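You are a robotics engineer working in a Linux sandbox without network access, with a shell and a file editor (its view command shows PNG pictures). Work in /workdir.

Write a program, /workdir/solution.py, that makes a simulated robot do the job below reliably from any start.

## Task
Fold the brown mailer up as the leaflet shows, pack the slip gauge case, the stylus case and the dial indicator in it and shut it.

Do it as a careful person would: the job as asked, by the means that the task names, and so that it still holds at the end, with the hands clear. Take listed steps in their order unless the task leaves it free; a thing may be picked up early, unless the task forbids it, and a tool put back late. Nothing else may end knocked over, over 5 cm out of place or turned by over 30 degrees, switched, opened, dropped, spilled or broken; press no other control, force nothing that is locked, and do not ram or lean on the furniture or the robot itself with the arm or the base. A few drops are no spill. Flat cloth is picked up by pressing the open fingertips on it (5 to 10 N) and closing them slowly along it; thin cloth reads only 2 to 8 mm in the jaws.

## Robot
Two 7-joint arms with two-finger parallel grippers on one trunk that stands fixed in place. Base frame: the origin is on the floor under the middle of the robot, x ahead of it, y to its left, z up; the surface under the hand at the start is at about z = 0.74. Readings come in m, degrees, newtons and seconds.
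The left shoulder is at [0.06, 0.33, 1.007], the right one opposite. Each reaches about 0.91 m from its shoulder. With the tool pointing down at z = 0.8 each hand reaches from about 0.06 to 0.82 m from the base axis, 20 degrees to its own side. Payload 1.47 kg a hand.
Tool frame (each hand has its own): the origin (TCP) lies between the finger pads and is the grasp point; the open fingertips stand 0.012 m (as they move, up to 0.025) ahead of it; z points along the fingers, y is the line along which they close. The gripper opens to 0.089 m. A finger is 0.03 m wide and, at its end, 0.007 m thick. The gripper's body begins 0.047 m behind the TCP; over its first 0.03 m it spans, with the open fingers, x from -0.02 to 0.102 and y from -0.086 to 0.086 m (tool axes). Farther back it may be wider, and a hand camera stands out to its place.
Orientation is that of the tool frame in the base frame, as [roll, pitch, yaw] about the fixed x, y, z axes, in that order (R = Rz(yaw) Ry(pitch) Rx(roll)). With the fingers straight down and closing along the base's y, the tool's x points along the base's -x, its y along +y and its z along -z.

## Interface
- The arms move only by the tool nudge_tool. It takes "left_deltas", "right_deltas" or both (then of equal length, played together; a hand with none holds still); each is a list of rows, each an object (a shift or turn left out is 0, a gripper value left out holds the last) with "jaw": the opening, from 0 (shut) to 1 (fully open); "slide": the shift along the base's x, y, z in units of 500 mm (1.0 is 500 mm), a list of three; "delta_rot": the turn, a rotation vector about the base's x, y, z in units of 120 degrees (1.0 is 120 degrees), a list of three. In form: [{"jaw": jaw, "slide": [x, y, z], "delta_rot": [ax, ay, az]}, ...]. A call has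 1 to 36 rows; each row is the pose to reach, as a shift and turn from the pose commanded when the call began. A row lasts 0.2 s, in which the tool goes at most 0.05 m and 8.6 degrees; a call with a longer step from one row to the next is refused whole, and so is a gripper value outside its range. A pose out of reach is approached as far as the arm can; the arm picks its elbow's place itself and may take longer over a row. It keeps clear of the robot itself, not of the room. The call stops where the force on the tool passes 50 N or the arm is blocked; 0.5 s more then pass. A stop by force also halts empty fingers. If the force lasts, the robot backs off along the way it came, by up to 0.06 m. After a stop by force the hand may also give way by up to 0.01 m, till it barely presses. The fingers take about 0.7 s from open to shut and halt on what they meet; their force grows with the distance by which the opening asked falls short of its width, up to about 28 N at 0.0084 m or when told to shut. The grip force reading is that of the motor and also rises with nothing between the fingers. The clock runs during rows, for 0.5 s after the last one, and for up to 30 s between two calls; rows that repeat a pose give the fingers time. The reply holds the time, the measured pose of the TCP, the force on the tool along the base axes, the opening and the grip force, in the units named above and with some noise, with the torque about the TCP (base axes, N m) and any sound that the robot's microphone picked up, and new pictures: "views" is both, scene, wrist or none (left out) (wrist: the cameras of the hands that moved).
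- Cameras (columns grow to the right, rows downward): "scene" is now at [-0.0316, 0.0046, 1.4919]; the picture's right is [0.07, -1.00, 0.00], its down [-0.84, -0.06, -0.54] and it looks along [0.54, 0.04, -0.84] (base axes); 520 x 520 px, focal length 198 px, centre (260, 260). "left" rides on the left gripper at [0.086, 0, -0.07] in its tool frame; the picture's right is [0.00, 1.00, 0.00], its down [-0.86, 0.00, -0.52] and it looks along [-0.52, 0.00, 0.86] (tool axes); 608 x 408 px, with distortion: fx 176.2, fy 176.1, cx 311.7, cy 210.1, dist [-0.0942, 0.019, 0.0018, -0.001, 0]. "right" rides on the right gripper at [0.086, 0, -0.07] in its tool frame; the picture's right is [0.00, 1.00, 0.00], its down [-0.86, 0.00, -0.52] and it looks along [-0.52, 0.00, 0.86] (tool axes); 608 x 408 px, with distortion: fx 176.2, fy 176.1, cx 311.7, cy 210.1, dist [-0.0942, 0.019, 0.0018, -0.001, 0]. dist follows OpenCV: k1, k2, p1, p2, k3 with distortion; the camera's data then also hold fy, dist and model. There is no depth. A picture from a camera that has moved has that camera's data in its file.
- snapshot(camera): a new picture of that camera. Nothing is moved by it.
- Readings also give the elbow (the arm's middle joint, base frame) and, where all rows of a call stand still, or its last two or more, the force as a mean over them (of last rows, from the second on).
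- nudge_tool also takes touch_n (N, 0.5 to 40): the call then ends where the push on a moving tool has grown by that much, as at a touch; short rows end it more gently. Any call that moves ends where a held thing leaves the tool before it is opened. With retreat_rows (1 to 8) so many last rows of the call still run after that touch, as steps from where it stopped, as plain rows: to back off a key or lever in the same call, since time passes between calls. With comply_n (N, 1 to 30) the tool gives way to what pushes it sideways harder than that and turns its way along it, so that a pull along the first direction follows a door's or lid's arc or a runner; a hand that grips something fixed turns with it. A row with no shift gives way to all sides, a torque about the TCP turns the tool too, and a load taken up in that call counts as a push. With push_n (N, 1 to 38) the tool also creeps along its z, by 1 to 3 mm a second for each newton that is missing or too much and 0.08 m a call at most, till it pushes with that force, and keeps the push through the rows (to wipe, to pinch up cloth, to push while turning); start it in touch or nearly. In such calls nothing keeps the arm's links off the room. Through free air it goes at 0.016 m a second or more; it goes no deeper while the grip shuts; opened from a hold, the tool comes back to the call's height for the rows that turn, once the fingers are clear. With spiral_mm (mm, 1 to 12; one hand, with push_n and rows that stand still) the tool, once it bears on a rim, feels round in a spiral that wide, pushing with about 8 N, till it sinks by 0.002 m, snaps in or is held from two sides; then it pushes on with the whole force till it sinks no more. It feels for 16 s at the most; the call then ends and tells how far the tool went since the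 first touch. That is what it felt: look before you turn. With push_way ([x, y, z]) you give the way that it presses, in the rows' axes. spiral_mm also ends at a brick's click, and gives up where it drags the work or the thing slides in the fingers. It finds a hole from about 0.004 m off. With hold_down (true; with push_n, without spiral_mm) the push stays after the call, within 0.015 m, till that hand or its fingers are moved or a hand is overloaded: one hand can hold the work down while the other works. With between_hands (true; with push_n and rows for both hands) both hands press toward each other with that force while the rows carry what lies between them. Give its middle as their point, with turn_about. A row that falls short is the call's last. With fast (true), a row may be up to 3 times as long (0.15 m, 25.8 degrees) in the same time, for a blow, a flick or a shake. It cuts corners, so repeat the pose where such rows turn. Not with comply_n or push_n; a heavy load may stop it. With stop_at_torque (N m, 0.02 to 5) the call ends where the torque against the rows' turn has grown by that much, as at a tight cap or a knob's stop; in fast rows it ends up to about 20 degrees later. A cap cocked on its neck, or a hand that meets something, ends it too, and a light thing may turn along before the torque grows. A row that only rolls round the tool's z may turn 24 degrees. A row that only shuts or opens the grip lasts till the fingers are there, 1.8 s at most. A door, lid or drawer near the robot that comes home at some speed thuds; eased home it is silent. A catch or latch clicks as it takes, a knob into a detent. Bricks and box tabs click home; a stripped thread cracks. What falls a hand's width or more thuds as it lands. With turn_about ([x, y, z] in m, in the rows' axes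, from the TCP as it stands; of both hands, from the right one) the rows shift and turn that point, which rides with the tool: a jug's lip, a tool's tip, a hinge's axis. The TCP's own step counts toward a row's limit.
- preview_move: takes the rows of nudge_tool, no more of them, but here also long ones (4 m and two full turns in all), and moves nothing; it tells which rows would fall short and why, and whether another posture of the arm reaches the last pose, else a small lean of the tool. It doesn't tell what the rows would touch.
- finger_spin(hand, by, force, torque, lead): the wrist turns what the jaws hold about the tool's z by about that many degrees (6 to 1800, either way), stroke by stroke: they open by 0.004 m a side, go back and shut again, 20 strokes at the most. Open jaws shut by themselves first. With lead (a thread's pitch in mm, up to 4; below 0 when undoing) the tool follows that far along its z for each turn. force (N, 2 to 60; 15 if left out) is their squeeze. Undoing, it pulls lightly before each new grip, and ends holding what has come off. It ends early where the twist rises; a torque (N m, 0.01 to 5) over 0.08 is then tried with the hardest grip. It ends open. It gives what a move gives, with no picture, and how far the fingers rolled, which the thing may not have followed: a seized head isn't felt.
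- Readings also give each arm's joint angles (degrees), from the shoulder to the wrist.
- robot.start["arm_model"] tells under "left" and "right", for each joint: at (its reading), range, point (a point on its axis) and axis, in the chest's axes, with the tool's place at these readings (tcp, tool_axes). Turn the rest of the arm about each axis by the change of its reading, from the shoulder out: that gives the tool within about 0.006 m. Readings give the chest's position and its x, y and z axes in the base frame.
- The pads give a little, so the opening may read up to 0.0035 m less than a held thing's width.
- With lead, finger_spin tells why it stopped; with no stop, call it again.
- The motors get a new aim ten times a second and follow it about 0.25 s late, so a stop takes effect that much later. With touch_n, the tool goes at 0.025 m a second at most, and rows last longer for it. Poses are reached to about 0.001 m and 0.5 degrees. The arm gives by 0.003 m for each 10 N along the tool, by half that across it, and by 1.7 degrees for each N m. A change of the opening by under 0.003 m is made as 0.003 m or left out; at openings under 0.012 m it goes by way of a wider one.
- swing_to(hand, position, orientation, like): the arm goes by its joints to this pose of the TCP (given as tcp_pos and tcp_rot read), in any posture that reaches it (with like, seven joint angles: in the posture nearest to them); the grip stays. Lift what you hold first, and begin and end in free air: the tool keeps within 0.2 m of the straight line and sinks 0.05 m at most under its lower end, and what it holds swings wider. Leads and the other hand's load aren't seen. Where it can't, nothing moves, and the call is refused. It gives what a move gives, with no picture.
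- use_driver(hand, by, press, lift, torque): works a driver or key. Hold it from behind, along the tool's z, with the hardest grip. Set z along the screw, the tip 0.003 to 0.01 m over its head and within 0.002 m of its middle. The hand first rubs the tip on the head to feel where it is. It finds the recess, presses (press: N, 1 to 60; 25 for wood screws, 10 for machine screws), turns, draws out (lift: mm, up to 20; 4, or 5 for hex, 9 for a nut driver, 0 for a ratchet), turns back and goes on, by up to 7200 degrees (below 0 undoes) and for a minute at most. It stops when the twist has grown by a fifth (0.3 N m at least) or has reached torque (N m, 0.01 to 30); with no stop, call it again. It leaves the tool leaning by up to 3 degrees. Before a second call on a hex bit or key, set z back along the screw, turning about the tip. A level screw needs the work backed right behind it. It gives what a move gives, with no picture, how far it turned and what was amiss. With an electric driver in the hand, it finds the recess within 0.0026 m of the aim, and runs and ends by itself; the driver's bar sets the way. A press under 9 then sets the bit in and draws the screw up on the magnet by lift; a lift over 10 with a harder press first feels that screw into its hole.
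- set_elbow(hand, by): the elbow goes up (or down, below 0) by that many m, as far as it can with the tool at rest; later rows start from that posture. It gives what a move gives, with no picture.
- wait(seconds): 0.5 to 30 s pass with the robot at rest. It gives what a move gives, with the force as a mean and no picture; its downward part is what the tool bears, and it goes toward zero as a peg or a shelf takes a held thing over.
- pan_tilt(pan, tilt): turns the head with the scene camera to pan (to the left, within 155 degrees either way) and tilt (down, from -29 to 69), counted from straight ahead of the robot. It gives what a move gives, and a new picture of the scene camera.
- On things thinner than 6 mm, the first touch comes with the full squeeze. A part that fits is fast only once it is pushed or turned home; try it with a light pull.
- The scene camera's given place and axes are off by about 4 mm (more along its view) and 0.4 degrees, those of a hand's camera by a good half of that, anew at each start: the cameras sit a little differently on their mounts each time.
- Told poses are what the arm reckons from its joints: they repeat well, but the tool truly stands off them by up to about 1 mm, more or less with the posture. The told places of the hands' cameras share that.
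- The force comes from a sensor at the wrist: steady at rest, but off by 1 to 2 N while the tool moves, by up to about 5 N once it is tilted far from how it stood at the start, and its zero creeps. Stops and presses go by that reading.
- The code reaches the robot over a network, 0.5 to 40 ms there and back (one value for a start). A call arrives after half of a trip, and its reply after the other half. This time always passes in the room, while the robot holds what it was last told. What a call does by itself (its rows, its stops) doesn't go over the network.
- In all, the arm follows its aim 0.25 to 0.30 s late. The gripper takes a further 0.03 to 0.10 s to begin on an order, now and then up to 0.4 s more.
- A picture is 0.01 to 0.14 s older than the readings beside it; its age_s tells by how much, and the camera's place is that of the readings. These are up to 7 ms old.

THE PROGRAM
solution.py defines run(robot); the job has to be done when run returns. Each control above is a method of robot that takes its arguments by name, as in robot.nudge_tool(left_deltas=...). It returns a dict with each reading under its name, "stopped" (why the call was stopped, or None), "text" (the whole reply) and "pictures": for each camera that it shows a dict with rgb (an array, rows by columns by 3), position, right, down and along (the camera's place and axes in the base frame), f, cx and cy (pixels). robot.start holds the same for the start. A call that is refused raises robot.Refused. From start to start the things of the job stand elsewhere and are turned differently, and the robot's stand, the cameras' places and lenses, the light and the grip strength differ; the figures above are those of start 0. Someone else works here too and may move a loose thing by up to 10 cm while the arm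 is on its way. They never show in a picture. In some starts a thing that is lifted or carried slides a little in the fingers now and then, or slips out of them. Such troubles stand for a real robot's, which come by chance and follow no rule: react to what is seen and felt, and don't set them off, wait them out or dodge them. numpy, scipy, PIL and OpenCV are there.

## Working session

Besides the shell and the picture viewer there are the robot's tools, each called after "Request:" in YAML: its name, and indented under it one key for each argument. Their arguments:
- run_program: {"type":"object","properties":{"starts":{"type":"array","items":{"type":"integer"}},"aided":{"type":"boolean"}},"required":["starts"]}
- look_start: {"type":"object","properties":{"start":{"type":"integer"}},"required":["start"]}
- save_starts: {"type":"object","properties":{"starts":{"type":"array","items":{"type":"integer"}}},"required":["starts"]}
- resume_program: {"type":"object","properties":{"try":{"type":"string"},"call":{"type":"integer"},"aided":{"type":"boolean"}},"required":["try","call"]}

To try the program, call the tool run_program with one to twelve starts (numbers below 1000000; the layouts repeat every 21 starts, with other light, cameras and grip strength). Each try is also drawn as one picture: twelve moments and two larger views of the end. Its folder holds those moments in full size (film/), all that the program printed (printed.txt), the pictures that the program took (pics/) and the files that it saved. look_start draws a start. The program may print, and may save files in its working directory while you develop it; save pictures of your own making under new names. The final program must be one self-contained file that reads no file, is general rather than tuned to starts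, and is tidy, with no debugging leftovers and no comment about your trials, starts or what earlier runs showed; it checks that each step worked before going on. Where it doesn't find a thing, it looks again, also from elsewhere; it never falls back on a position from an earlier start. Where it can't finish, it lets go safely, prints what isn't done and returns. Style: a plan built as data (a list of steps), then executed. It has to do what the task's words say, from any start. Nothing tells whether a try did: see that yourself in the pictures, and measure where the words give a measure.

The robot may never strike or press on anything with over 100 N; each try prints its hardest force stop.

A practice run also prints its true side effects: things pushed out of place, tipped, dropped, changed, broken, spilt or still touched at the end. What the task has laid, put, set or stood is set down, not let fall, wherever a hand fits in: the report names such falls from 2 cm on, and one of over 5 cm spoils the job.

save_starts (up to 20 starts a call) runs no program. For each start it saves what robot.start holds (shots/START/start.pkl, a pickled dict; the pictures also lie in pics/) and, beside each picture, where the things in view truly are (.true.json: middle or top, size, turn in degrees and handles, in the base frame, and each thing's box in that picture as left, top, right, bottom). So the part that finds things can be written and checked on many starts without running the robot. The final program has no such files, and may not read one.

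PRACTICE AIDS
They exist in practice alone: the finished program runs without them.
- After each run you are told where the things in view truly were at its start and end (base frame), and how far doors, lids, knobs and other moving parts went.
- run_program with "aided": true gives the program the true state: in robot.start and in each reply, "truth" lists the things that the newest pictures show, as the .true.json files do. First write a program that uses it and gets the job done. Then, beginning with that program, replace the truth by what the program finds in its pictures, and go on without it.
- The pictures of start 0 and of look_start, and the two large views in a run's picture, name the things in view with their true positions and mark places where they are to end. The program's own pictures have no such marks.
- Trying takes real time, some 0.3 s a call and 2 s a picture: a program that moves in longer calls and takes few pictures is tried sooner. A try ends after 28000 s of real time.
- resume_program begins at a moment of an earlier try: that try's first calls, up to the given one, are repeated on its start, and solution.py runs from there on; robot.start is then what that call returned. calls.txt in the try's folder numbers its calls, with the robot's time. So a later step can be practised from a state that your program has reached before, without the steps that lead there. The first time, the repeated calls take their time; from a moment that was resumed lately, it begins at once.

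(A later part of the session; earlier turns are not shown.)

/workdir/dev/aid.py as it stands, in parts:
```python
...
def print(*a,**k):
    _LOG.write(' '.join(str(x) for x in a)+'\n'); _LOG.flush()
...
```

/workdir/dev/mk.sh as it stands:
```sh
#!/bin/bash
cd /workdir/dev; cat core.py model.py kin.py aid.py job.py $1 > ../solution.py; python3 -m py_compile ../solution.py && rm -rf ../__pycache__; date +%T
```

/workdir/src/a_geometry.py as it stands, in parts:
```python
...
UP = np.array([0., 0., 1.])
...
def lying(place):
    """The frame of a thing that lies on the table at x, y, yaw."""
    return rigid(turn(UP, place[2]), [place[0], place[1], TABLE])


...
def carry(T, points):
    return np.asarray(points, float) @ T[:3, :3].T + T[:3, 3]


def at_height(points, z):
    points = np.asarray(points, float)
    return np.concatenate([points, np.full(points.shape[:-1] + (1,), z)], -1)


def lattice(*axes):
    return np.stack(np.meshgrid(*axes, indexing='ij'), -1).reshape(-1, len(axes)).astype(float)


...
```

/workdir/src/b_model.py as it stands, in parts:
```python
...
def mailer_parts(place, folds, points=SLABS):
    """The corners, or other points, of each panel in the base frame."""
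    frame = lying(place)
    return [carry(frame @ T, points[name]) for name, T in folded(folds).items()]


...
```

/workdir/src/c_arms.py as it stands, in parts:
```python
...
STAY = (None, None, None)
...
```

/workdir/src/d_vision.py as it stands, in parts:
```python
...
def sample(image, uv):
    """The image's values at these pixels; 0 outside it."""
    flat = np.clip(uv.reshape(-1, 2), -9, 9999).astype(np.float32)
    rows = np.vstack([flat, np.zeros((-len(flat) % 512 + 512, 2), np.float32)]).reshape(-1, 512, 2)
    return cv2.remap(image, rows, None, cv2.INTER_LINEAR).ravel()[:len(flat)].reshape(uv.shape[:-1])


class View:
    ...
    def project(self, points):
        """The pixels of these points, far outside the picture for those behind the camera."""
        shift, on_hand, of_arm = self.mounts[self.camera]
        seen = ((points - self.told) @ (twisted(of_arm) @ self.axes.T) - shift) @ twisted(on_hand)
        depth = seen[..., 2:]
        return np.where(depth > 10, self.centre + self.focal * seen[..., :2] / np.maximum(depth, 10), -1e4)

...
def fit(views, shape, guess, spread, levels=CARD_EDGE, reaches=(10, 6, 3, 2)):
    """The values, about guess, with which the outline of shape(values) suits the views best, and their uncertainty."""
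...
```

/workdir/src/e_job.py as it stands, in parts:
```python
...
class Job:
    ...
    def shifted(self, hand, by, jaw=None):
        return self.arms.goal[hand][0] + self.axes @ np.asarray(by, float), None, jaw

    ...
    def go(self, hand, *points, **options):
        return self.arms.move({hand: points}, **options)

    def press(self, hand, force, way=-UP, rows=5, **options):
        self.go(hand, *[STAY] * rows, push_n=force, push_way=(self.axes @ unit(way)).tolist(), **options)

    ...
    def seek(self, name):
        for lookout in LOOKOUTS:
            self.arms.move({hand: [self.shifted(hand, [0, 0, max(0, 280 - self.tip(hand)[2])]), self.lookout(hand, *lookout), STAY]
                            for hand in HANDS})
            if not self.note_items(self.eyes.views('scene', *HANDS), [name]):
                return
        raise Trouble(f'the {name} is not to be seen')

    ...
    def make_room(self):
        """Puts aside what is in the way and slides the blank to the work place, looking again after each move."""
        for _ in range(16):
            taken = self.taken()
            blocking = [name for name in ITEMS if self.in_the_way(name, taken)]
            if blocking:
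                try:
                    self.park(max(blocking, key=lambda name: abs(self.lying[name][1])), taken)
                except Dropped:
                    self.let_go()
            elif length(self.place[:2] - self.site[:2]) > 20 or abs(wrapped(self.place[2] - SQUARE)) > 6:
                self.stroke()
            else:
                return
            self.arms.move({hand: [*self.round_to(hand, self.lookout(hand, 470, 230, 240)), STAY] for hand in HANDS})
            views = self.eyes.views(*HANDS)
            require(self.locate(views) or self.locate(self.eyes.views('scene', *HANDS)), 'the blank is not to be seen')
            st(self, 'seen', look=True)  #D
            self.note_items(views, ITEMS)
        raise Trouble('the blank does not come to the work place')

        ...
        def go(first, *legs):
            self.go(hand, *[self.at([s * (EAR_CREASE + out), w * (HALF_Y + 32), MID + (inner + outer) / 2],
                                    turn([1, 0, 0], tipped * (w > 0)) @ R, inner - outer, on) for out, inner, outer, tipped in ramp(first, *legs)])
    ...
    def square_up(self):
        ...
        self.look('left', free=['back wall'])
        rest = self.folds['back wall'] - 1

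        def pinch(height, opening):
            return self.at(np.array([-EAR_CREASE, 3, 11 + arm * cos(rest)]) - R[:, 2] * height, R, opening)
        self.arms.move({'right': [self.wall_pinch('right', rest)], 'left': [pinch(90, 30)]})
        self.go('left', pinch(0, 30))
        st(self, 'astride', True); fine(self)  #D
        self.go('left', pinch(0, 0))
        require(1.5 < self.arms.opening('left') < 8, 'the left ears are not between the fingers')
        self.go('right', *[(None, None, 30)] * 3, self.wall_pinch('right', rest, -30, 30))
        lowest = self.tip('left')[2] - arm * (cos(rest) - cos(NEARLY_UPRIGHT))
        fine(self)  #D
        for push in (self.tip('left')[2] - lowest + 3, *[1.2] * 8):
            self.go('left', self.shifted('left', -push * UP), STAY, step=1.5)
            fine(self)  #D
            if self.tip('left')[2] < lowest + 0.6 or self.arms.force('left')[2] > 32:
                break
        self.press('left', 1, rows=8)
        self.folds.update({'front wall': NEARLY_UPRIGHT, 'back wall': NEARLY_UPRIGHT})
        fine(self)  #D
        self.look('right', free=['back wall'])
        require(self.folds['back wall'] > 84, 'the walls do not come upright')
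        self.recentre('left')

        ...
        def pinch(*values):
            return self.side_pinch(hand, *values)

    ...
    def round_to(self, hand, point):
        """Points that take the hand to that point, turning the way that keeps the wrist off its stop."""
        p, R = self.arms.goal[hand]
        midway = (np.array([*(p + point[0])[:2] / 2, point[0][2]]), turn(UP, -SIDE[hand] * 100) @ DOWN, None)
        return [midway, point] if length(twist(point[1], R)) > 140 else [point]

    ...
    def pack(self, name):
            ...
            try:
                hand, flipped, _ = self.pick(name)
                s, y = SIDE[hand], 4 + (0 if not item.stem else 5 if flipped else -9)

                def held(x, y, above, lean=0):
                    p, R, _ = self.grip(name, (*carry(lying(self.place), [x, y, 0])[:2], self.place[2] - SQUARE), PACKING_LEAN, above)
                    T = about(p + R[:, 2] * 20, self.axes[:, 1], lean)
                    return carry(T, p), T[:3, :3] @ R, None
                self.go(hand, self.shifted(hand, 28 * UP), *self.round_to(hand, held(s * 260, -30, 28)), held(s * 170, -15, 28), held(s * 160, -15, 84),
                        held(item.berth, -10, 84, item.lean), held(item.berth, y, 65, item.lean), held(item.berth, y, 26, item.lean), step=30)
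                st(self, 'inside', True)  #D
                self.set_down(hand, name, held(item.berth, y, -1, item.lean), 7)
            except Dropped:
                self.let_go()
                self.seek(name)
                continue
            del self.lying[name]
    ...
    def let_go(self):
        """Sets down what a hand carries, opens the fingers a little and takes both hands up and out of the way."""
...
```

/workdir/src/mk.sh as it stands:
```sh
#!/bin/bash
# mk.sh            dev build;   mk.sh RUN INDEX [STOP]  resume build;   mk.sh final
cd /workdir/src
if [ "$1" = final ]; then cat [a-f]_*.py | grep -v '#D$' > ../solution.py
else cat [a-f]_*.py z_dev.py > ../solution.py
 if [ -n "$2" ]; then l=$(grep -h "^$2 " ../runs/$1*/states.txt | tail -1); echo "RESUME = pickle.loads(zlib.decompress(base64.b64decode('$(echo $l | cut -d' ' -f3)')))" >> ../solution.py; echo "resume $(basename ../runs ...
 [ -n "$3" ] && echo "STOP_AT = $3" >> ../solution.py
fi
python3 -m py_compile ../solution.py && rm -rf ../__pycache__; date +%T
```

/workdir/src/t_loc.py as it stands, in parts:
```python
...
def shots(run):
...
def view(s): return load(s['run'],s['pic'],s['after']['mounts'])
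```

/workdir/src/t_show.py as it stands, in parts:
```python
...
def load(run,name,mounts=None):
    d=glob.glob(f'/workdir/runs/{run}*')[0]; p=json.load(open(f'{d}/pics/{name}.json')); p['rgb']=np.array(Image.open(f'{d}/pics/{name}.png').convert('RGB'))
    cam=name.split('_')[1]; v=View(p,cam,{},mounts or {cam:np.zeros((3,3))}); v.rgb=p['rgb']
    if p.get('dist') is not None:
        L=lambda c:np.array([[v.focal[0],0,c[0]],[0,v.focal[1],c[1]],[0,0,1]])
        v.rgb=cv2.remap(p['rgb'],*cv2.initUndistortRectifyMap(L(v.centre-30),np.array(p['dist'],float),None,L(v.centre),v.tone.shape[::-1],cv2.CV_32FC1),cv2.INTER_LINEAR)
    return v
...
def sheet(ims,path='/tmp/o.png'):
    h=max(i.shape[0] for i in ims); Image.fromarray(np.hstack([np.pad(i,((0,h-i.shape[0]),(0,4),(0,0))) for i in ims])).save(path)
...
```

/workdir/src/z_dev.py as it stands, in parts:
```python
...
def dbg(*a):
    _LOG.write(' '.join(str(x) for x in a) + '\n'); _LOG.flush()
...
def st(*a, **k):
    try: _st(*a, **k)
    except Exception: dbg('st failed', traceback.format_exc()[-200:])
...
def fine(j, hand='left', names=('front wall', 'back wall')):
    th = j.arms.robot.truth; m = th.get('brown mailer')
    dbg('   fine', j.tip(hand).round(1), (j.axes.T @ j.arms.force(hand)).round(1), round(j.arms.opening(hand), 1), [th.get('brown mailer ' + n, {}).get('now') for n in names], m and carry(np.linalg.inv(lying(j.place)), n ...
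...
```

```bash
cd /workdir; sed -n 1,22p runs/048_start12/log.txt | cut -c1-230; ls runs/048_start12/pics | grep png | tr '\n' ' '; python3 - <<'E'
from PIL import Image
import glob
f=sorted(glob.glob('/workdir/runs/048_start12/pics/*.png'))
f=[x for x in f if 'scene' not in x][-7:-3]
print(f)
ims=[Image.open(x).convert('RGB') for x in f]
o=Image.new('RGB',(608*2,408*2))
for k,i in enumerate(ims): o.paste(i,(608*(k%2),408*(k//2)))
o.resize((1700,1140)).save('/tmp/o.png')
E
```

```text
== 8 set the walls square call 175 t308 real 591
  fit 6 [494.3  -9.9 -90.2  70.7] [0.7 0.9 0.3 0.7] 225 3
looked t312 P(494.3,-9.9,-90.2) front wall~76 back wall~71 lid~7 B(0.1,-0.3,2.0;0) bw=74 fw=76 lid=3 
astride t314 L(-94,3,32)F(0,-0,0)w30q[4,17,25,133,-47,21,-111] R(61,-74,35)F(0,-0,1)w3q[-10,14,51,139,-58,36,0] B(0,-1,2;0) bw=74 fw=70 
   fine [-94.2   3.4  31.6] [ 0.  -0.1  0. ] 29.7 [70.0, 73.6] [ 0.1 -1.3  2. ]
[-0.02, 0.02, 0.03] [179.8, 17.8, 179.6]
   fine [-94.3   3.3  31.9] [ 0.1  0.1 -0.1] 3.3 [67.7, 73.5] [ 0.1 -1.3  1. ]
   fine [-84.    6.7  28. ] [ 5.6 -6.3 29. ] 3.9 [70.8, 77.2] [-0.9 -0.4  2. ]
x t321 L(-84,7,28)F(6,-6,29)w4q[6,19,23,132,-51,20,-106] R(61,-95,90)F(0,0,0)w30q[-14,-4,59,144,-29,34,-20] B(-1,-0,2;-2) bw=77 fw=71 lbe=101 lfe=103 lid=3 
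[0.13, -0.12, 0.22] [-179.5, 19.3, 179.5] 24.5
   fine [-83.6   6.7  27.7] [ 6.5 -6.4 30.3] 3.9 [71.0, 77.5] [-0.9 -0.4  1. ]
x t322 L(-84,7,28)F(7,-6,30)w4q[6,19,24,132,-51,20,-106] R(61,-95,91)F(0,0,0)w30q[-14,-4,59,144,-29,34,-20] B(-1,-0,1;-2) bw=78 fw=71 lbe=102 lfe=103 lid=3 
[0.12, -0.09, 0.24] [-179.5, 19.2, 179.5] 24.4
   fine [-83.4   6.5  27.6] [ 5.9 -6.6 31.8] 3.9 [71.2, 77.6] [-0.9 -0.4  1. ]
x t323 L(-83,7,28)F(6,-7,32)w4q[6,19,24,132,-51,20,-106] R(61,-95,91)F(0,0,-0)w30q[-14,-4,59,144,-29,34,-20] B(-1,-0,1;-2) bw=78 fw=71 lbe=102 lfe=104 lid=3 
[-0.05, 0.01, 0.2] [-179.4, 19.2, 179.5] 24.8
   fine [-82.2   6.8  27.1] [ 6.8 -6.8 33.9] 4.5 [71.6, 78.1] [-0.9 -0.4  1. ]
x t324 L(-82,7,27)F(7,-7,34)w4q[6,19,24,132,-51,20,-106] R(61,-95,91)F(0,0,-0)w30q[-14,-4,59,144,-29,34,-20] B(-1,-0,1;-2) bw=78 fw=72 lbe=104 lfe=105 lid=3 
[0.13, 0.1, 0.26] [-179.3, 19.1, 179.5] 24.5
   fine [-94.6   3.1  27.7] [0.1 0.1 1.1] 3.3 [70.6, 77.6] [-11.9 -14.4   2. ]
  fit 6 [470.2  -0.1 -96.3  64.4] [0.7 0.9 0.3 1.1] 154 109
  fit 5 [481.6   3.  -99.4  74.9] [0.6 0.7 0.2 0.7] 164 111
212_left.png 218_left.png 219_right.png 221_left.png 222_right.png 228_right.png 230_scene.png 231_right.png 232_scene.png 233_left.png 234_right.png ['/workdir/runs/048_start12/pics/219_right.png', '/workdir/runs/048_start12/pics/221_left.png', '/workdir/runs/048_start12/pics/222_right.png', '/workdir/runs/048_start12/pics/228_right.png']
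```

View /tmp/o.png

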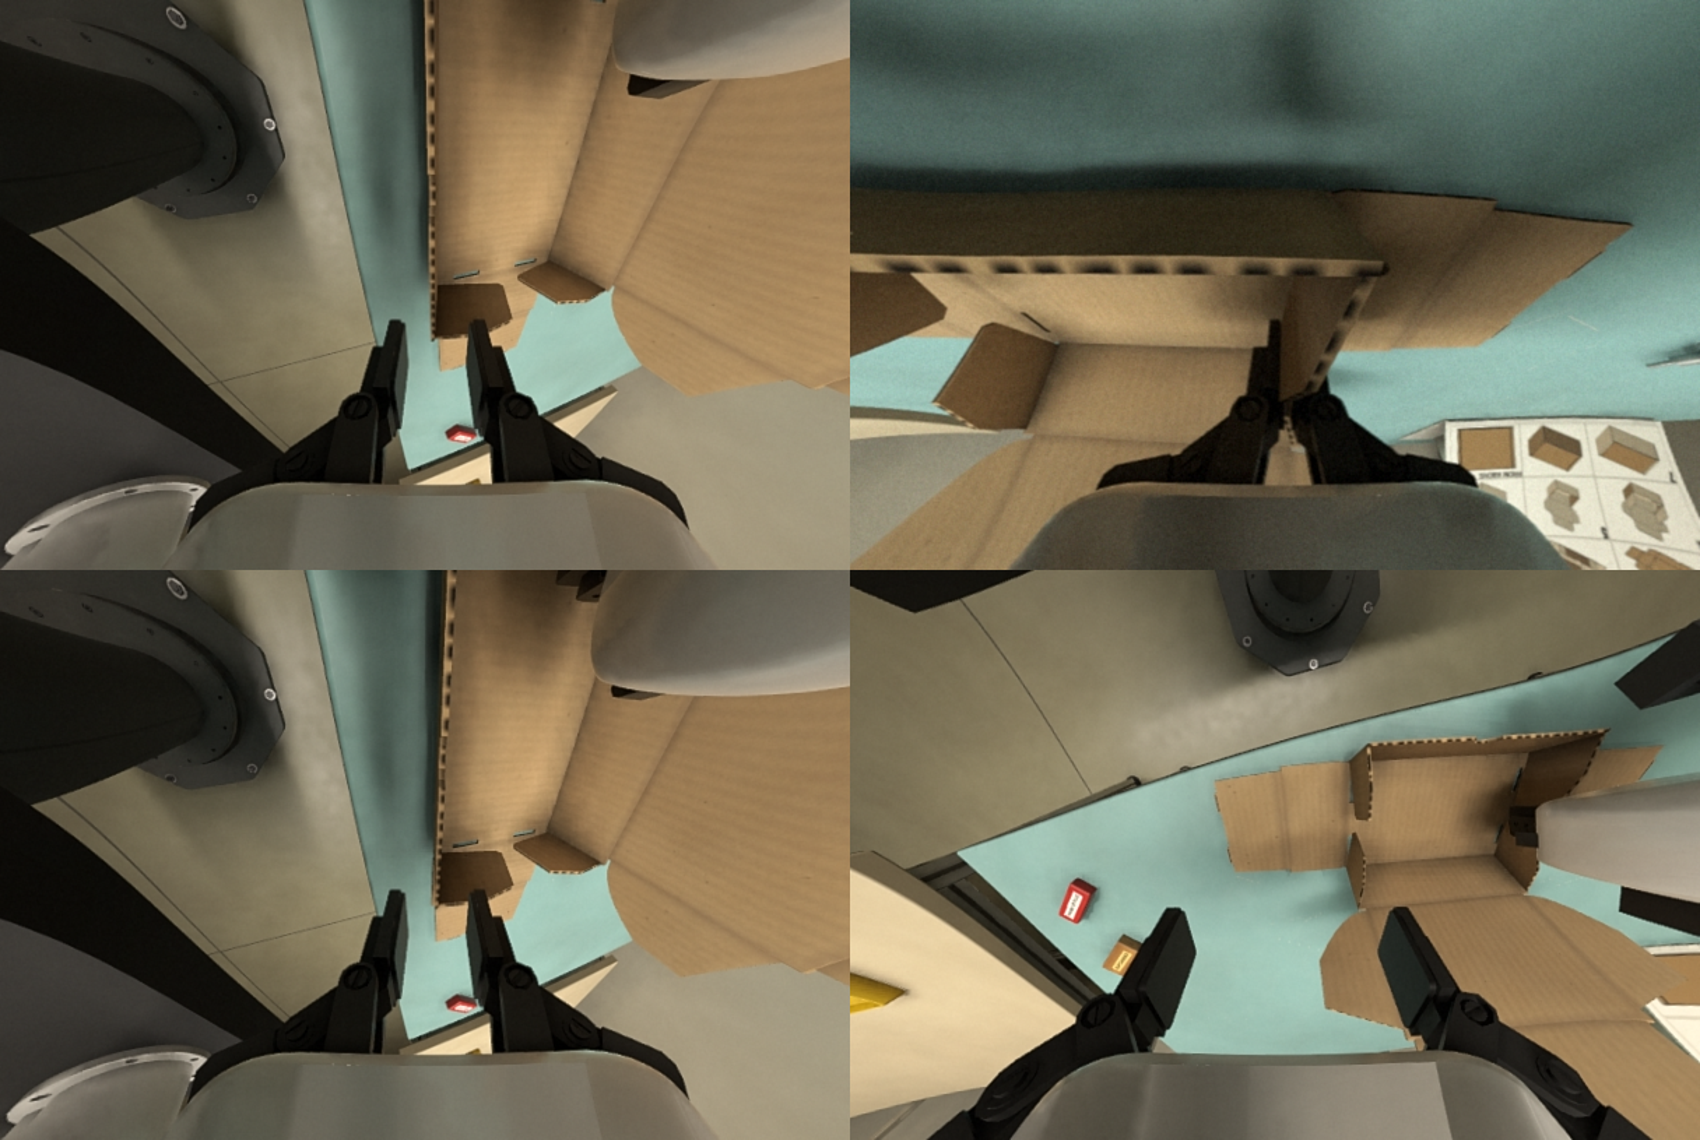

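```bash
cd /workdir/src; python3 - <<'E'
s=open('/workdir/src/e_job.py').read()
def rep(a,b,n=1):
    global s
    assert s.count(a)==n,(a,s.count(a))
    s=s.replace(a,b)
rep("        self.go('left', pinch(0, 0))\n","        self.go('left', *[pinch(0, 0.6)] * 4)\n        dbg('grip', self.arms.last['left_gripper_force'])  #D\n")
rep('''            self.go('left', self.shifted('left', -push * UP), STAY, step=1.5)
            fine(self)  #D
''','''            self.go('left', self.shifted('left', -push * UP), STAY, step=1.5)
            fine(self); dbg('grip', self.arms.last['left_gripper_force'])  #D
''')
rep("        self.press('left', 1, rows=8)\n","        self.go('left', (None, None, 0))\n        fine(self); dbg('grip', self.arms.last['left_gripper_force'])  #D\n        self.press('left', 1, rows=8)\n")
open('/workdir/src/e_job.py','w').write(s)
E
./mk.sh 047_start12 8 9
```

```text
resume 047_start12 call 175
14:17:26
```

Request:
resume_program:
  try: "047_start12"
  call: 175
  aided: true

```text
start 12: the program ran to its end; ended at 331 s after 16 calls; force stops 0; side effects: gauge mailer left front ear is still touched; gauge mailer left back ear is still touched; picture: runs/049_start12/film.png
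truly, at the start (base frame, m): brown mailer middle [0.588, 0.067, 0.741], turned 100.0 degrees; slip gauge case middle [0.625, -0.296, 0.749], turned 166.0 degrees; brown mailer inside top [0.584, 0.066, 0.743], turned 100.0 degrees; stylus case middle [0.482, -0.221, 0.748], turned 147.0 degrees; dial indicator middle [0.559, 0.422, 0.748], turned 74.0 degrees; brown mailer left lid wing middle [0.423, -0.075, 0.741], turned to 0.0 degrees (shut 90.0, open 0.0); brown mailer left back ear middle [0.518, -0.07, 0.741], turned to 0.0 degrees (shut 90.0, open 0.0); brown mailer lid middle [0.405, 0.034, 0.741], turned to -0.0 degrees (shut 90.0, open 0.0); brown mailer left wall top middle [0.618, -0.097, 0.741], turned to 0.0 degrees (shut 90.0, open 0.0); brown mailer left inner wall middle [0.624, -0.132, 0.741], turned to 0.0 degrees (shut 90.0, open 0.0); brown mailer left outer wall middle [0.611, -0.062, 0.741], turned to 0.0 degrees (shut 90.0, open 0.0); brown mailer back wall middle [0.496, 0.05, 0.741], turned to -0.0 degrees (shut 90.0, open 0.0); brown mailer tuck flap middle [0.317, 0.019, 0.741], turned to -0.0 degrees (shut 90.0, open 0.0); brown mailer right back ear middle [0.476, 0.171, 0.741], turned to 0.0 degrees (shut 90.0, open 0.0); brown mailer right lid wing middle [0.384, 0.144, 0.741], turned to 0.0 degrees (shut 90.0, open 0.0); brown mailer right outer wall middle [0.565, 0.196, 0.741], turned to 0.0 degrees (shut 90.0, open 0.0)
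truly, at the end (base frame, m): brown mailer middle [0.493, -0.01, 0.742], turned -90.0 degrees; slip gauge case middle [0.603, -0.474, 0.749], turned 125.0 degrees; brown mailer inside top [0.497, -0.01, 0.743], turned -90.0 degrees; stylus case middle [0.483, -0.473, 0.748], turned 125.0 degrees; dial indicator middle [0.559, 0.422, 0.748], turned 74.0 degrees; brown mailer left front ear middle [0.456, 0.085, 0.775], turned to 89.8 degrees (shut 90.0, open 0.0); brown mailer left back ear middle [0.527, 0.085, 0.773], turned to 89.9 degrees (shut 90.0, open 0.0); brown mailer left outer wall middle [0.492, 0.121, 0.742], turned to 0.2 degrees (shut 90.0, open 0.0); brown mailer left wall top middle [0.492, 0.157, 0.742], turned to -0.7 degrees (shut 90.0, open 0.0); brown mailer front wall middle [0.429, -0.01, 0.774], turned to 85.9 degrees (shut 90.0, open 0.0); brown mailer left inner wall middle [0.492, 0.192, 0.742], turned to 0.6 degrees (shut 90.0, open 0.0); brown mailer left lid wing middle [0.553, 0.101, 0.867], turned to -1.3 degrees (shut 90.0, open 0.0); brown mailer back wall middle [0.555, -0.01, 0.774], turned to 89.6 degrees (shut 90.0, open 0.0); brown mailer right lid wing middle [0.554, -0.121, 0.867], turned to -1.1 degrees (shut 90.0, open 0.0); brown mailer lid middle [0.553, -0.01, 0.866], turned to 2.8 degrees (shut 90.0, open 0.0); brown mailer right front ear middle [0.457, -0.103, 0.775], turned to 93.3 degrees (shut 90.0, open 0.0)
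truly, parts that move: brown mailer left lid wing turns from 90 (shut) to 0 (open) degrees: 0 at the start, -1.4 to 0 on the way, -1.3 at the end; brown mailer left back ear turns from 90 (shut) to 0 (open) degrees: 0 at the start, 0 to 93.4 on the way, 89.9 at the end; brown mailer lid turns from 90 (shut) to 0 (open) degrees: -0 at the start, -0 to 2.8 on the way, 2.8 at the end; brown mailer left wall top turns from 90 (shut) to 0 (open) degrees: 0 at the start, -0.7 to 0 on the way, -0.7 at the end; brown mailer left inner wall turns from 90 (shut) to 0 (open) degrees: 0 at the start, 0 to 0.6 on the way, 0.6 at the end; brown mailer left outer wall turns from 90 (shut) to 0 (open) degrees: 0 at the start, 0 to 0.2 on the way, 0.2 at the end; brown mailer back wall turns from 90 (shut) to 0 (open) degrees: -0 at the start, -0 to 89.6 on the way, 89.6 at the end; brown mailer tuck flap turns from 90 (shut) to 0 (open) degrees: -0 at the start, -0 to -0 on the way, -0 at the end
The mailer is folded, packed and shut.
```

```bash
cd /workdir; sed -n 1,32p runs/049_start12/log.txt | cut -c1-200
```

```text
== 8 set the walls square call 175 t308 real 4
  fit 6 [494.6  -9.6 -89.9  71.2] [0.7 0.9 0.3 0.7] 236 6
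looked t312 P(494.6,-9.6,-89.9) front wall~76 back wall~71 lid~7 B(0.4,-0.6,2.0;-0) bw=75 fw=76 lid=3 
astride t314 L(-94,3,31)F(-0,-0,-0)w30q[4,17,25,133,-47,22,-110] R(61,-74,36)F(-0,0,0)w3q[-10,14,52,139,-58,36,-0] B(-1,-1,2;-0) fw=70 
   fine [-94.2   3.4  31.4] [-0.1 -0.1 -0.1] 29.7 [70.3, 73.6] [-0.6 -0.6  2. ]
grip 23.4
   fine [-94.5   3.3  31.6] [ 0.   0.  -0.1] 2.7 [70.3, 73.6] [ 0.4 -0.6  2. ]
   fine [-92.2   5.9  17.3] [ 0.4 -1.8 12.7] 3.3 [81.8, 85.8] [2.4 1.4 1. ]
grip 24.4
   fine [-92.4   5.9  16. ] [ 0.5 -1.7 12.6] 3.3 [83.0, 86.9] [2.4 1.4 1. ]
grip 23.8
   fine [-92.2   6.2  14.3] [-0.  -1.7 12.1] 3.3 [84.9, 88.7] [2.4 1.4 1. ]
grip 23.9
   fine [-92.4   6.3  13.3] [ 0.8 -1.4 11.8] 3.3 [85.8, 89.4] [2.4 1.4 1. ]
grip 24.1
   fine [-92.4   6.3  13.2] [ 0.8 -1.3 11.3] 3.3 [85.9, 89.6] [2.4 1.4 1. ]
grip 24.6
   fine [-94.5   3.4  13.6] [0.6 0.1 0.8] 3.3 [85.9, 89.6] [ 0.4 -0.6  2. ]
  fit 6 [496.5  -9.7 -90.   86.3] [0.4 0.7 0.2 0.7] 291 6
looked t330 P(496.5,-9.7,-90.0) front wall~88 back wall~86 lid~7 B(0.3,-1.5,2.0;0) bw=90 fw=86 lbe=90 lfe=90 lid=3 
END real 63
```

```bash
cd /workdir/src; cp /tmp/e_keep.py e_job.py; cat t_loc.py t_show.py; for d in ../runs/047*; do grep -A3 '^== 8' $d/log.txt | grep -E 'looked' | cut -c1-140; done; grep -h -A30 '^== 6' ../runs/047*/log.txt | grep -E 'looked' | cut -c1-140
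```

```text
"""shots(run): the snapshots of a try with truth; helpers for offline fits"""
import re,ast,os,pickle,zlib,base64
exec(open('/workdir/src/t_show.py').read().split("if __name__")[0])
np.set_printoptions(precision=1,suppress=True,linewidth=200)
def shots(run):
    d=glob.glob(f'/workdir/runs/{run}*')[0]
    pics=sorted(os.path.basename(p)[:-4] for p in glob.glob(d+'/pics/*.png') if not os.path.basename(p).startswith('000'))
    T=[ast.literal_eval(l) for l in open(d+'/truths.txt')]
    S=[pickle.loads(zlib.decompress(base64.b64decode(l.split()[2]))) for l in open(d+'/states.txt')]
    out=[]
    for (call,cam,truth),pic in zip(T,pics):
        assert pic.endswith(cam),(pic,cam)
        s=[x for x in S if x['call']<call][-1]; nxt=([x for x in S if x['call']>=call]+[s])[0]
        th={x['name']:x for x in truth}; m=th.get('brown mailer')
        folds={n[13:].replace('lid wing','wing').replace('tuck flap','tuck'):t['now'] for n,t in th.items() if 'now' in t}
        out.append(dict(call=call,cam=cam,pic=pic,step=s['index'],job=s['job'],after=nxt['job'],th=th,folds=folds,place=m and np.array([m['centre'][0]*1000,m['centre'][1]*1000,m['yaw']]),run=run))
    return out
def view(s): return load(s['run'],s['pic'],s['after']['mounts'])
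"""t_show.py RUN x y yaw 'folds' pic [pic..]: overlay of votes"""
import json,sys,glob
from PIL import Image
for f in ('a_geometry','b_model','d_vision'): exec(open('/workdir/src/'+f+'.py').read())
def load(run,name,mounts=None):
    d=glob.glob(f'/workdir/runs/{run}*')[0]; p=json.load(open(f'{d}/pics/{name}.json')); p['rgb']=np.array(Image.open(f'{d}/pics/{name}.png').convert('RGB'))
    cam=name.split('_')[1]; v=View(p,cam,{},mounts or {cam:np.zeros((3,3))}); v.rgb=p['rgb']
    if p.get('dist') is not None:
        L=lambda c:np.array([[v.focal[0],0,c[0]],[0,v.focal[1],c[1]],[0,0,1]])
        v.rgb=cv2.remap(p['rgb'],*cv2.initUndistortRectifyMap(L(v.centre-30),np.array(p['dist'],float),None,L(v.centre),v.tone.shape[::-1],cv2.CV_32FC1),cv2.INTER_LINEAR)
    return v
def overlay(v,parts,levels=CARD_EDGE,k=2,pad=30):
    px,out,_=v.silhouette(parts); i,o=(sample(v.tone,px+w*out) for w in(-2.5,2.5))
    im=cv2.resize(v.rgb,None,fx=k,fy=k,interpolation=cv2.INTER_CUBIC)
    for p,a,b in zip(px,i,o):
        c=(0,255,0) if a>levels[0] and b<levels[2] else (255,0,0) if a<-.6 else (255,0,255) if b>levels[1]+.8 else (255,255,0)
        cv2.circle(im,tuple(np.round((p+.5)*k-.5).astype(int).tolist()),1,c,-1)
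    lo=np.maximum(px.min(0)-pad,0).astype(int)*k; hi=(px.max(0)+pad).astype(int)*k
    return im[lo[1]:hi[1],lo[0]:hi[0]]
def sheet(ims,path='/tmp/o.png'):
    h=max(i.shape[0] for i in ims); Image.fromarray(np.hstack([np.pad(i,((0,h-i.shape[0]),(0,4),(0,0))) for i in ims])).save(path)
if __name__=='__main__':
    parts=mailer_parts([float(x) for x in sys.argv[2:5]],eval(sys.argv[5]))
    sheet([overlay(load(sys.argv[1],n),parts) for n in sys.argv[6:]])
looked t332 P(495.1,-39.5,-89.9) front wall~76 back wall~73 lid~5 B(0.5,-0.1,2.0;-0) bw=75 fw=75 
looked t312 P(494.3,-10.0,-90.3) front wall~76 back wall~71 lid~7 B(-0.0,-0.3,2.0;0) bw=74 fw=76 lid=3 
looked t266 P(496.2,-10.4,-90.3) front wall~76 back wall~72 lid~6 B(0.6,-0.2,2.0;0) bw=75 fw=76 lid=2 
looked t244 P(494.9,-10.3,-89.9) front wall~76 back wall~73 lid~5 B(0.7,1.1,2.0;-0) bw=75 fw=76 
looked t287 P(476.5,-11.0,-90.2) front wall~76 back wall~73 lid~6 B(-0.0,-1.5,2.0;0) bw=76 fw=75 lid=3 
looked t246 P(495.6,-9.9,-89.8) front wall~76 back wall~72 lid~7 B(1.1,-1.6,2.0;-0) bw=74 fw=76 lid=3 
looked t259 P(496.4,-13.7,-90.4) front wall~76 back wall~74 lid~7 B(0.3,-0.4,2.0;0) bw=77 fw=76 lid=3 
looked t296 P(495.3,-41.3,-90.0) front wall~67 back wall~75 lid~5 B(-0.3,-0.3,1.0;0)  
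looked t332 P(495.1,-39.5,-89.9) front wall~76 back wall~73 lid~5 B(0.5,-0.1,2.0;-0) bw=75 fw=75 
looked t349 P(497.4,-40.0,-89.9) front wall~88 back wall~86 lid~5 B(-0.1,-1.4,2.0;-0) bw=88 fw=86 lbe=90 lfe=90 
looked t276 P(496.6,-9.4,-89.8) front wall~67 back wall~73 lid~7 B(-0.4,-1.6,1.0;-0)  
looked t312 P(494.3,-10.0,-90.3) front wall~76 back wall~71 lid~7 B(-0.0,-0.3,2.0;0) bw=74 fw=76 lid=3 
looked t333 P(500.8,-2.0,-88.7) front wall~88 back wall~81 lid~7 B(-0.1,-1.8,1.0;-0) bw=84 fw=76 lbe=98 lfe=98 lid=3 
looked t230 P(498.0,-8.6,-89.7) front wall~67 back wall~74 lid~6 B(-0.6,-0.0,1.0;-0)  
looked t266 P(496.2,-10.4,-90.3) front wall~76 back wall~72 lid~6 B(0.6,-0.2,2.0;0) bw=75 fw=76 lid=2 
looked t284 P(497.5,-9.5,-90.5) front wall~88 back wall~86 lid~6 B(0.5,-1.4,2.0;1) bw=89 fw=88 lbe=90 lfe=90 lid=2 
looked t209 P(496.5,-9.1,-89.7) front wall~67 back wall~76 lid~5 B(0.9,0.5,1.0;-0)  
looked t244 P(494.9,-10.3,-89.9) front wall~76 back wall~73 lid~5 B(0.7,1.1,2.0;-0) bw=75 fw=76 
looked t262 P(495.2,-9.6,-89.8) front wall~88 back wall~86 lid~5 B(0.4,-0.2,2.0;-0) bw=88 fw=87 lbe=90 lfe=90 
looked t250 P(477.4,-8.9,-89.8) front wall~67 back wall~74 lid~6 B(0.1,-1.4,1.0;-0)  
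looked t287 P(476.5,-11.0,-90.2) front wall~76 back wall~73 lid~6 B(-0.0,-1.5,2.0;0) bw=76 fw=75 lid=3 
looked t304 P(478.0,-10.3,-90.1) front wall~88 back wall~87 lid~6 B(-0.3,-2.0,2.0;0) bw=90 fw=88 lbe=90 lfe=90 lid=3 
looked t210 P(497.3,-9.0,-89.5) front wall~67 back wall~75 lid~7 B(1.0,-0.4,1.0;-0)  
looked t246 P(495.6,-9.9,-89.8) front wall~76 back wall~72 lid~7 B(1.1,-1.6,2.0;-0) bw=74 fw=76 lid=3 
looked t265 P(496.7,-9.1,-89.5) front wall~88 back wall~84 lid~7 B(0.9,-1.7,2.0;-1) bw=88 fw=88 lbe=90 lfe=90 lid=3 
looked t223 P(495.8,-8.8,-89.8) front wall~67 back wall~73 lid~7 B(1.2,0.2,1.0;-0)  
looked t259 P(496.4,-13.7,-90.4) front wall~76 back wall~74 lid~7 B(0.3,-0.4,2.0;0) bw=77 fw=76 lid=3 
looked t278 P(497.9,-12.8,-90.3) front wall~88 back wall~87 lid~7 B(1.2,-0.9,2.0;0) bw=91 fw=88 lbe=90 lfe=90 lid=3 
```

```bash
cd /workdir/src; cat > /tmp/t9.py <<'E'
exec(open('/workdir/src/t_loc.py').read())
for run in '047_start11 047_start12 047_start2/ 047_start21 047_start3/ 047_start7 047_start8'.split():
    run=run.rstrip('/')
    import glob as G
    _g=G.glob; G.glob=lambda p,_g=_g: sorted(_g(p))
    S=[s for s in shots(run) if s['step']==8][:2]; G.glob=_g
    for k,s in enumerate(S):
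        G.glob=lambda p,_g=_g: sorted(_g(p)); v=view(s); G.glob=_g
        base={**s['job']['folds'],'front wall':(76,88.5)[k],'lid':3,'back wall':(75,88.5)[k]}
        o=[]
        for free in (['back wall'],['back wall','lid'],['back wall','front wall']):
            shape=lambda x: mailer_parts(x[:3],{**base,**dict(zip(free,x[3:]))})
            val,d=fit([v],shape,[*s['job']['place'],*[base[n] for n in free]],[12,12,5]+[8]*len(free))
            o.append(f"{(val[:2]-s['place'][:2]).round(1)}{val[3:]}")
        print(run,s['pic'],[s['folds'].get(n) for n in('back wall','lid','front wall')],*o)
E
timeout 300 python3 /tmp/t9.py
```

```text
047_start11 219_left [74.8, 3.0, 75.4] [0.3 0.4][73.9] [0.1 0.4][72.8  5. ] [0.3 0.4][73.9 76. ]
047_start11 231_right [88.5, 3.1, 86.2] [1.4 0.2][87.3] [1.4 0. ][86.6  4.4] [1.4 0.1][87.3 88.7]
047_start12 211_left [74.3, 2.7, 76.2] [ 0.5 -0.2][72.9] [ 0.5 -0.1][71.9  4.9] [ 0.5 -0.2][72.9 76. ]
047_start12 228_right [84.0, 2.8, 76.2] [ 1.8 -0.2][82.4] [ 1.8 -0.1][82.9  1.8] [ 1.8 -0.2][82.4 89. ]
047_start2 175_left [75.1, 2.5, 75.6] [0.5 0.5][73.7] [0.4 0.6][72.6  5.1] [0.4 0.5][73.7 76. ]
047_start2 188_right [89.4, 2.5, 87.7] [1.6 0.7][87.9] [1.6 0.6][87.5  3.8] [1.6 0.6][87.9 88.9]
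047_start21 166_left [74.6, 2.7, 75.6] [-0.9  0.6][73.9] [-1.   0.6][73.2  4.3] [-0.9  0.6][73.9 76. ]
047_start21 179_right [88.4, 2.7, 87.4] [0.3 0.4][87.2] [0.3 0.4][86.9  3.5] [0.3 0.4][87.2 88.8]
047_start3 194_left [75.5, 3.0, 75.2] [ 1.7 -0. ][74.5] [1.4 0. ][73.1  5.3] [ 1.7 -0. ][74.5 76. ]
047_start3 206_right [89.8, 3.0, 88.2] [ 2.  -0.2][88.5] [ 2.  -0.2][88.2  3.6] [ 2.  -0.1][88.5 88.8]
047_start7 168_left [74.1, 2.7, 76.0] [1.9 1.1][74.1] [1.8 1.1][73.3  4.4] [1.9 1.1][74.1 76. ]
047_start7 181_right [87.9, 3.0, 87.8] [1.7 1.1][86.] [1.7 1.2][85.9  3.1] [1.7 1.1][86.  88.9]
047_start8 174_left [77.0, 2.6, 75.8] [0.8 0.4][76.5] [0.6 0.3][75.6  4.2] [0.8 0.2][76.4 76. ]
047_start8 188_right [90.7, 2.7, 88.3] [0.9 1.5][88.8] [0.9 1.4][88.5  3.7] [0.9 1.5][88.8 88.9]
```

```bash
cd /workdir/src; python3 - <<'E'
s=open('/workdir/src/e_job.py').read()
def rep(a,b,n=1):
    global s
    assert s.count(a)==n,(a,s.count(a))
    s=s.replace(a,b)
rep("self.go(hand, self.shifted(hand, 28 * UP), *self.round_to(hand, held(s * 260, -30, 28)), held(s * 170, -15, 28), held(s * 160, -15, 84),",
    "self.go(hand, self.shifted(hand, 84 * UP), *self.round_to(hand, held(s * 260, -30, 84)), held(s * 160, -15, 84),")
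rep('''                self.let_go()
                self.seek(name)
                continue
            del''','''                st(self, 'dropped'); dbg(self.arms.last['text'])
                self.let_go()
                return
            del''')
open('/workdir/src/e_job.py','w').write(s)
E
./mk.sh 047_start21 18 19; cp /tmp/e_keep.py e_job.py
```

```text
resume 047_start21 call 198
14:21:28
```

Request:
resume_program:
  try: "047_start21"
  call: 198
  aided: true

```text
start 21: the program ran to its end; ended at 378 s after 11 calls; force stops 0; side effects: none; picture: runs/050_start21/film.png
truly, at the start (base frame, m): brown mailer middle [0.456, -0.012, 0.741], turned -80.0 degrees; slip gauge case middle [0.395, -0.264, 0.749], turned -12.0 degrees; brown mailer inside top [0.46, -0.012, 0.743], turned -80.0 degrees; stylus case middle [0.587, -0.245, 0.748], turned 27.0 degrees; dial indicator middle [0.487, 0.352, 0.748], turned 144.0 degrees; brown mailer left wall top middle [0.426, 0.152, 0.741], turned to 0.0 degrees (shut 90.0, open 0.0); brown mailer left outer wall middle [0.432, 0.117, 0.741], turned to 0.0 degrees (shut 90.0, open 0.0); brown mailer left inner wall middle [0.42, 0.187, 0.741], turned to 0.0 degrees (shut 90.0, open 0.0); brown mailer left back ear middle [0.525, 0.125, 0.741], turned to 0.0 degrees (shut 90.0, open 0.0); brown mailer left front ear middle [0.343, 0.092, 0.741], turned to -0.0 degrees (shut 90.0, open 0.0); brown mailer right front ear middle [0.386, -0.149, 0.741], turned to -0.0 degrees (shut 90.0, open 0.0); brown mailer right wall top middle [0.485, -0.176, 0.741], turned to 0.0 degrees (shut 90.0, open 0.0); brown mailer right outer wall middle [0.479, -0.141, 0.741], turned to 0.0 degrees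 (shut 90.0, open 0.0); brown mailer right inner wall middle [0.492, -0.211, 0.741], turned to 0.0 degrees (shut 90.0, open 0.0); brown mailer back wall middle [0.548, 0.005, 0.741], turned to -0.0 degrees (shut 90.0, open 0.0); brown mailer left lid wing middle [0.62, 0.131, 0.741], turned to 0.0 degrees (shut 90.0, open 0.0)
truly, at the end (base frame, m): brown mailer middle [0.494, -0.009, 0.741], turned -90.0 degrees; slip gauge case middle [0.499, -0.069, 0.752], turned 0.0 degrees; brown mailer inside top [0.498, -0.009, 0.743], turned -90.0 degrees; stylus case middle [0.571, -0.458, 0.748], turned 132.0 degrees; dial indicator middle [0.513, 0.435, 0.748], turned 121.0 degrees; brown mailer left lid wing middle [0.556, 0.102, 0.867], turned to -1.2 degrees (shut 90.0, open 0.0); brown mailer left wall top middle [0.494, 0.086, 0.806], turned to 93.1 degrees (shut 90.0, open 0.0); brown mailer left front ear middle [0.46, 0.086, 0.773], turned to 89.5 degrees (shut 90.0, open 0.0); brown mailer left outer wall middle [0.494, 0.089, 0.774], turned to 89.6 degrees (shut 90.0, open 0.0); brown mailer left inner wall middle [0.494, 0.082, 0.774], turned to 86.3 degrees (shut 90.0, open 0.0); brown mailer left back ear middle [0.529, 0.086, 0.773], turned to 89.5 degrees (shut 90.0, open 0.0); brown mailer right lid wing middle [0.555, -0.121, 0.867], turned to 0.0 degrees (shut 90.0, open 0.0); brown mailer tuck flap middle [0.554, -0.01, 0.955], turned to -0.7 degrees (shut 90.0, open 0.0); brown mailer right wall top middle [0.493, -0.105, 0.806], turned to 92.2 degrees (shut 90.0, open 0.0); brown mailer lid middle [0.555, -0.01, 0.866], turned to 2.0 degrees (shut 90.0, open 0.0); brown mailer right outer wall middle [0.493, -0.108, 0.774], turned to 89.6 degrees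 (shut 90.0, open 0.0)
truly, parts that move: brown mailer left wall top turns from 90 (shut) to 0 (open) degrees: 0 at the start, -0.7 to 99 on the way, 93.1 at the end; brown mailer left outer wall turns from 90 (shut) to 0 (open) degrees: 0 at the start, -0.1 to 90.4 on the way, 89.6 at the end; brown mailer left inner wall turns from 90 (shut) to 0 (open) degrees: 0 at the start, 0 to 109.1 on the way, 86.3 at the end; brown mailer left back ear turns from 90 (shut) to 0 (open) degrees: 0 at the start, -6.5 to 172 on the way, 89.5 at the end; brown mailer left front ear turns from 90 (shut) to 0 (open) degrees: -0 at the start, -1 to 172 on the way, 89.5 at the end; brown mailer right front ear turns from 90 (shut) to 0 (open) degrees: -0 at the start, -0.7 to 172 on the way, 89.5 at the end; brown mailer right wall top turns from 90 (shut) to 0 (open) degrees: 0 at the start, 0 to 98.6 on the way, 92.2 at the end; brown mailer right outer wall turns from 90 (shut) to 0 (open) degrees: 0 at the start, 0 to 90.4 on the way, 89.6 at the end
The mailer is folded, packed and shut.
```

```bash
cd /workdir; sed -n 1,32p runs/050_start21/log.txt | cut -c1-200
```

```text
== 18 pack the stylus case call 198 t364 real 702
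  fit 1 [494.2  -9.4 -89.6] [0.5 0.5 0.3] 261 9
looked t366 P(494.2,-9.4,-89.6) front wall~89 back wall~89 lid~5 B(-0.4,-0.2,1.0;-0) bw=89 fw=89 lid=2 rbe=90 rfe=90 
  hover stylus case [ 573. -469.  -55.] [ 576.3 -472.7  -54.7] [ 576. -472.  125.] [  -3.   17.  -10.  121.   -6.   35. -133.]
gripped t374 L(-290,-40,201)F(0,0,0)w89 R(464,79,3)F(0,0,-0)w30 B(-0,-0,1;-0) lbe=90 lfe=90 lid=2 
STOP stopped in row 6 (right hand): the held thing left the tool; the commanded pose is now the measured one
dropped t376 L(-290,-40,201)F(0,0,0)w89 R(394,42,88)F(0,0,-0)w0 B(-0,-0,1;-0) lbe=90 lfe=90 rbe=90 
t: 375.5
left_tcp_pos: [0.4525, 0.2802, 0.9528]
left_tcp_rot: [179.9, 0.0, -144.6]
left_contact_force: [0.1, -0.3, 0.3]
left_ft_torque: [0.08, 0.02, -0.03]
left_gripper_width: 0.0887
left_gripper_force: 0.0
left_joint angles: [10.2, -13.1, -2.8, 133.2, -0.8, 60.0, -136.7]
left_elbow: [0.0451, 0.335, 1.3039]
right_tcp_pos: [0.5356, -0.4002, 0.8515]
right_tcp_rot: [-179.9, 10.2, 144.4]
right_contact_force: [0.2, -0.2, -0.3]
right_ft_torque: [0.05, 0.01, 0.01]
right_gripper_width: 0.0
right_gripper_force: 20.0
right_joint angles: [-0.4, 6.5, -6.7, 132.7, -8.0, 32.2, -144.9]
right_elbow: [0.145, -0.3371, 1.2919]
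right joints allow a turn about the tool's z of: [360.0, -30.0]
chest position: [0.0, 0.0, 1.0071]
chest axes: [[1.0, 0.0, -0.0001], [0.0, 1.0, 0.0], [0.0001, 0.0, 1.0]]
head pan, tilt: [-0.1, 45.0]
stopped in row 6 (right hand): the held thing left the tool; the commanded pose is now the measured one
END real 719
```

```bash
cd /workdir/src; cat > /tmp/t10.py <<'E'
exec(open('/workdir/src/t_loc.py').read())
import glob as G
_g=G.glob; G.glob=lambda p,_g=_g: sorted(_g(p))
ims=[]
for run in '047_start11 047_start2 047_start21 047_start3 047_start7 047_start8 046_start22 046_start27 046_start38'.split():
    s=[s for s in shots(run) if s['step']==20][1]
    try: v=view(s)
    except Exception: v=load(run,s['pic'])
    grid=lattice(np.arange(-70,71,0.75),np.arange(-100,101,0.75))[:,::-1]*(1,-1)
    uv=v.project(carry(lying(s['place']),at_height(grid,20))).reshape(188,268,2)
    rgb=np.stack([sample(v.rgb[...,k].astype(np.float32),uv) for k in range(3)],-1)
    tone=sample(v.tone,uv); yel=(rgb[...,1]-rgb[...,2])/(rgb[...,1]+rgb[...,2]+8)
    g=lambda a,lo,hi:np.repeat(np.clip((a-lo)/(hi-lo)*255,0,255)[...,None],3,-1)
    ims.append(np.vstack([rgb,g(tone,0,3),g(yel,0,0.5)]).astype(np.uint8))
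    m=lambda a,x,y:np.median(a[int((70-y)/.75)-3:int((70-y)/.75)+3,int((x+100)/.75)-2:int((x+100)/.75)+2])
    print(run,s['pic'],[f"{m(tone,*p):.1f}/{m(yel,*p):.2f}" for p in [(-70,35),(-35,45),(45,10),(60,10),(75,10),(22,10),(12,10),(-35,5)]])
sheet(ims[:7])
E
timeout 300 python3 /tmp/t10.py
```

```text
047_start11 319_right ['1.0/0.15', '1.0/0.18', '1.8/0.25', '0.9/0.31', '1.9/0.27', '0.3/0.05', '4.7/0.13', '0.2/0.06']
047_start2 278_right ['1.0/0.18', '1.0/0.18', '0.9/0.26', '1.7/0.27', '1.0/0.17', '2.6/0.24', '2.0/0.09', '0.2/0.08']
047_start21 284_right ['0.8/0.17', '1.0/0.19', '1.8/0.27', '0.8/0.28', '1.6/0.27', '0.1/0.09', '4.3/0.13', '0.1/0.07']
047_start3 311_right ['0.9/0.13', '0.9/0.13', '1.7/0.24', '0.8/0.27', '1.6/0.23', '0.2/0.04', '4.5/0.09', '0.2/0.04']
047_start7 270_right ['0.9/0.16', '0.8/0.14', '1.8/0.26', '0.7/0.26', '1.7/0.25', '0.2/0.05', '4.5/0.08', '0.1/0.05']
047_start8 277_right ['0.9/0.15', '1.0/0.15', '1.8/0.26', '0.8/0.24', '1.7/0.23', '0.2/0.06', '4.4/0.09', '0.2/0.05']Traceback (most recent call last):
  File "/tmp/t10.py", line 10, in <module>
    uv=v.project(carry(lying(s['place']),at_height(grid,20))).reshape(188,268,2)
       ~~~~~~~~~^^^^^^^^^^^^^^^^^^^^^^^^^^^^^^^^^^^^^^^^^^^^^
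  File "<string>", line 36, in project
ValueError: too many values to unpack (expected 3)
```

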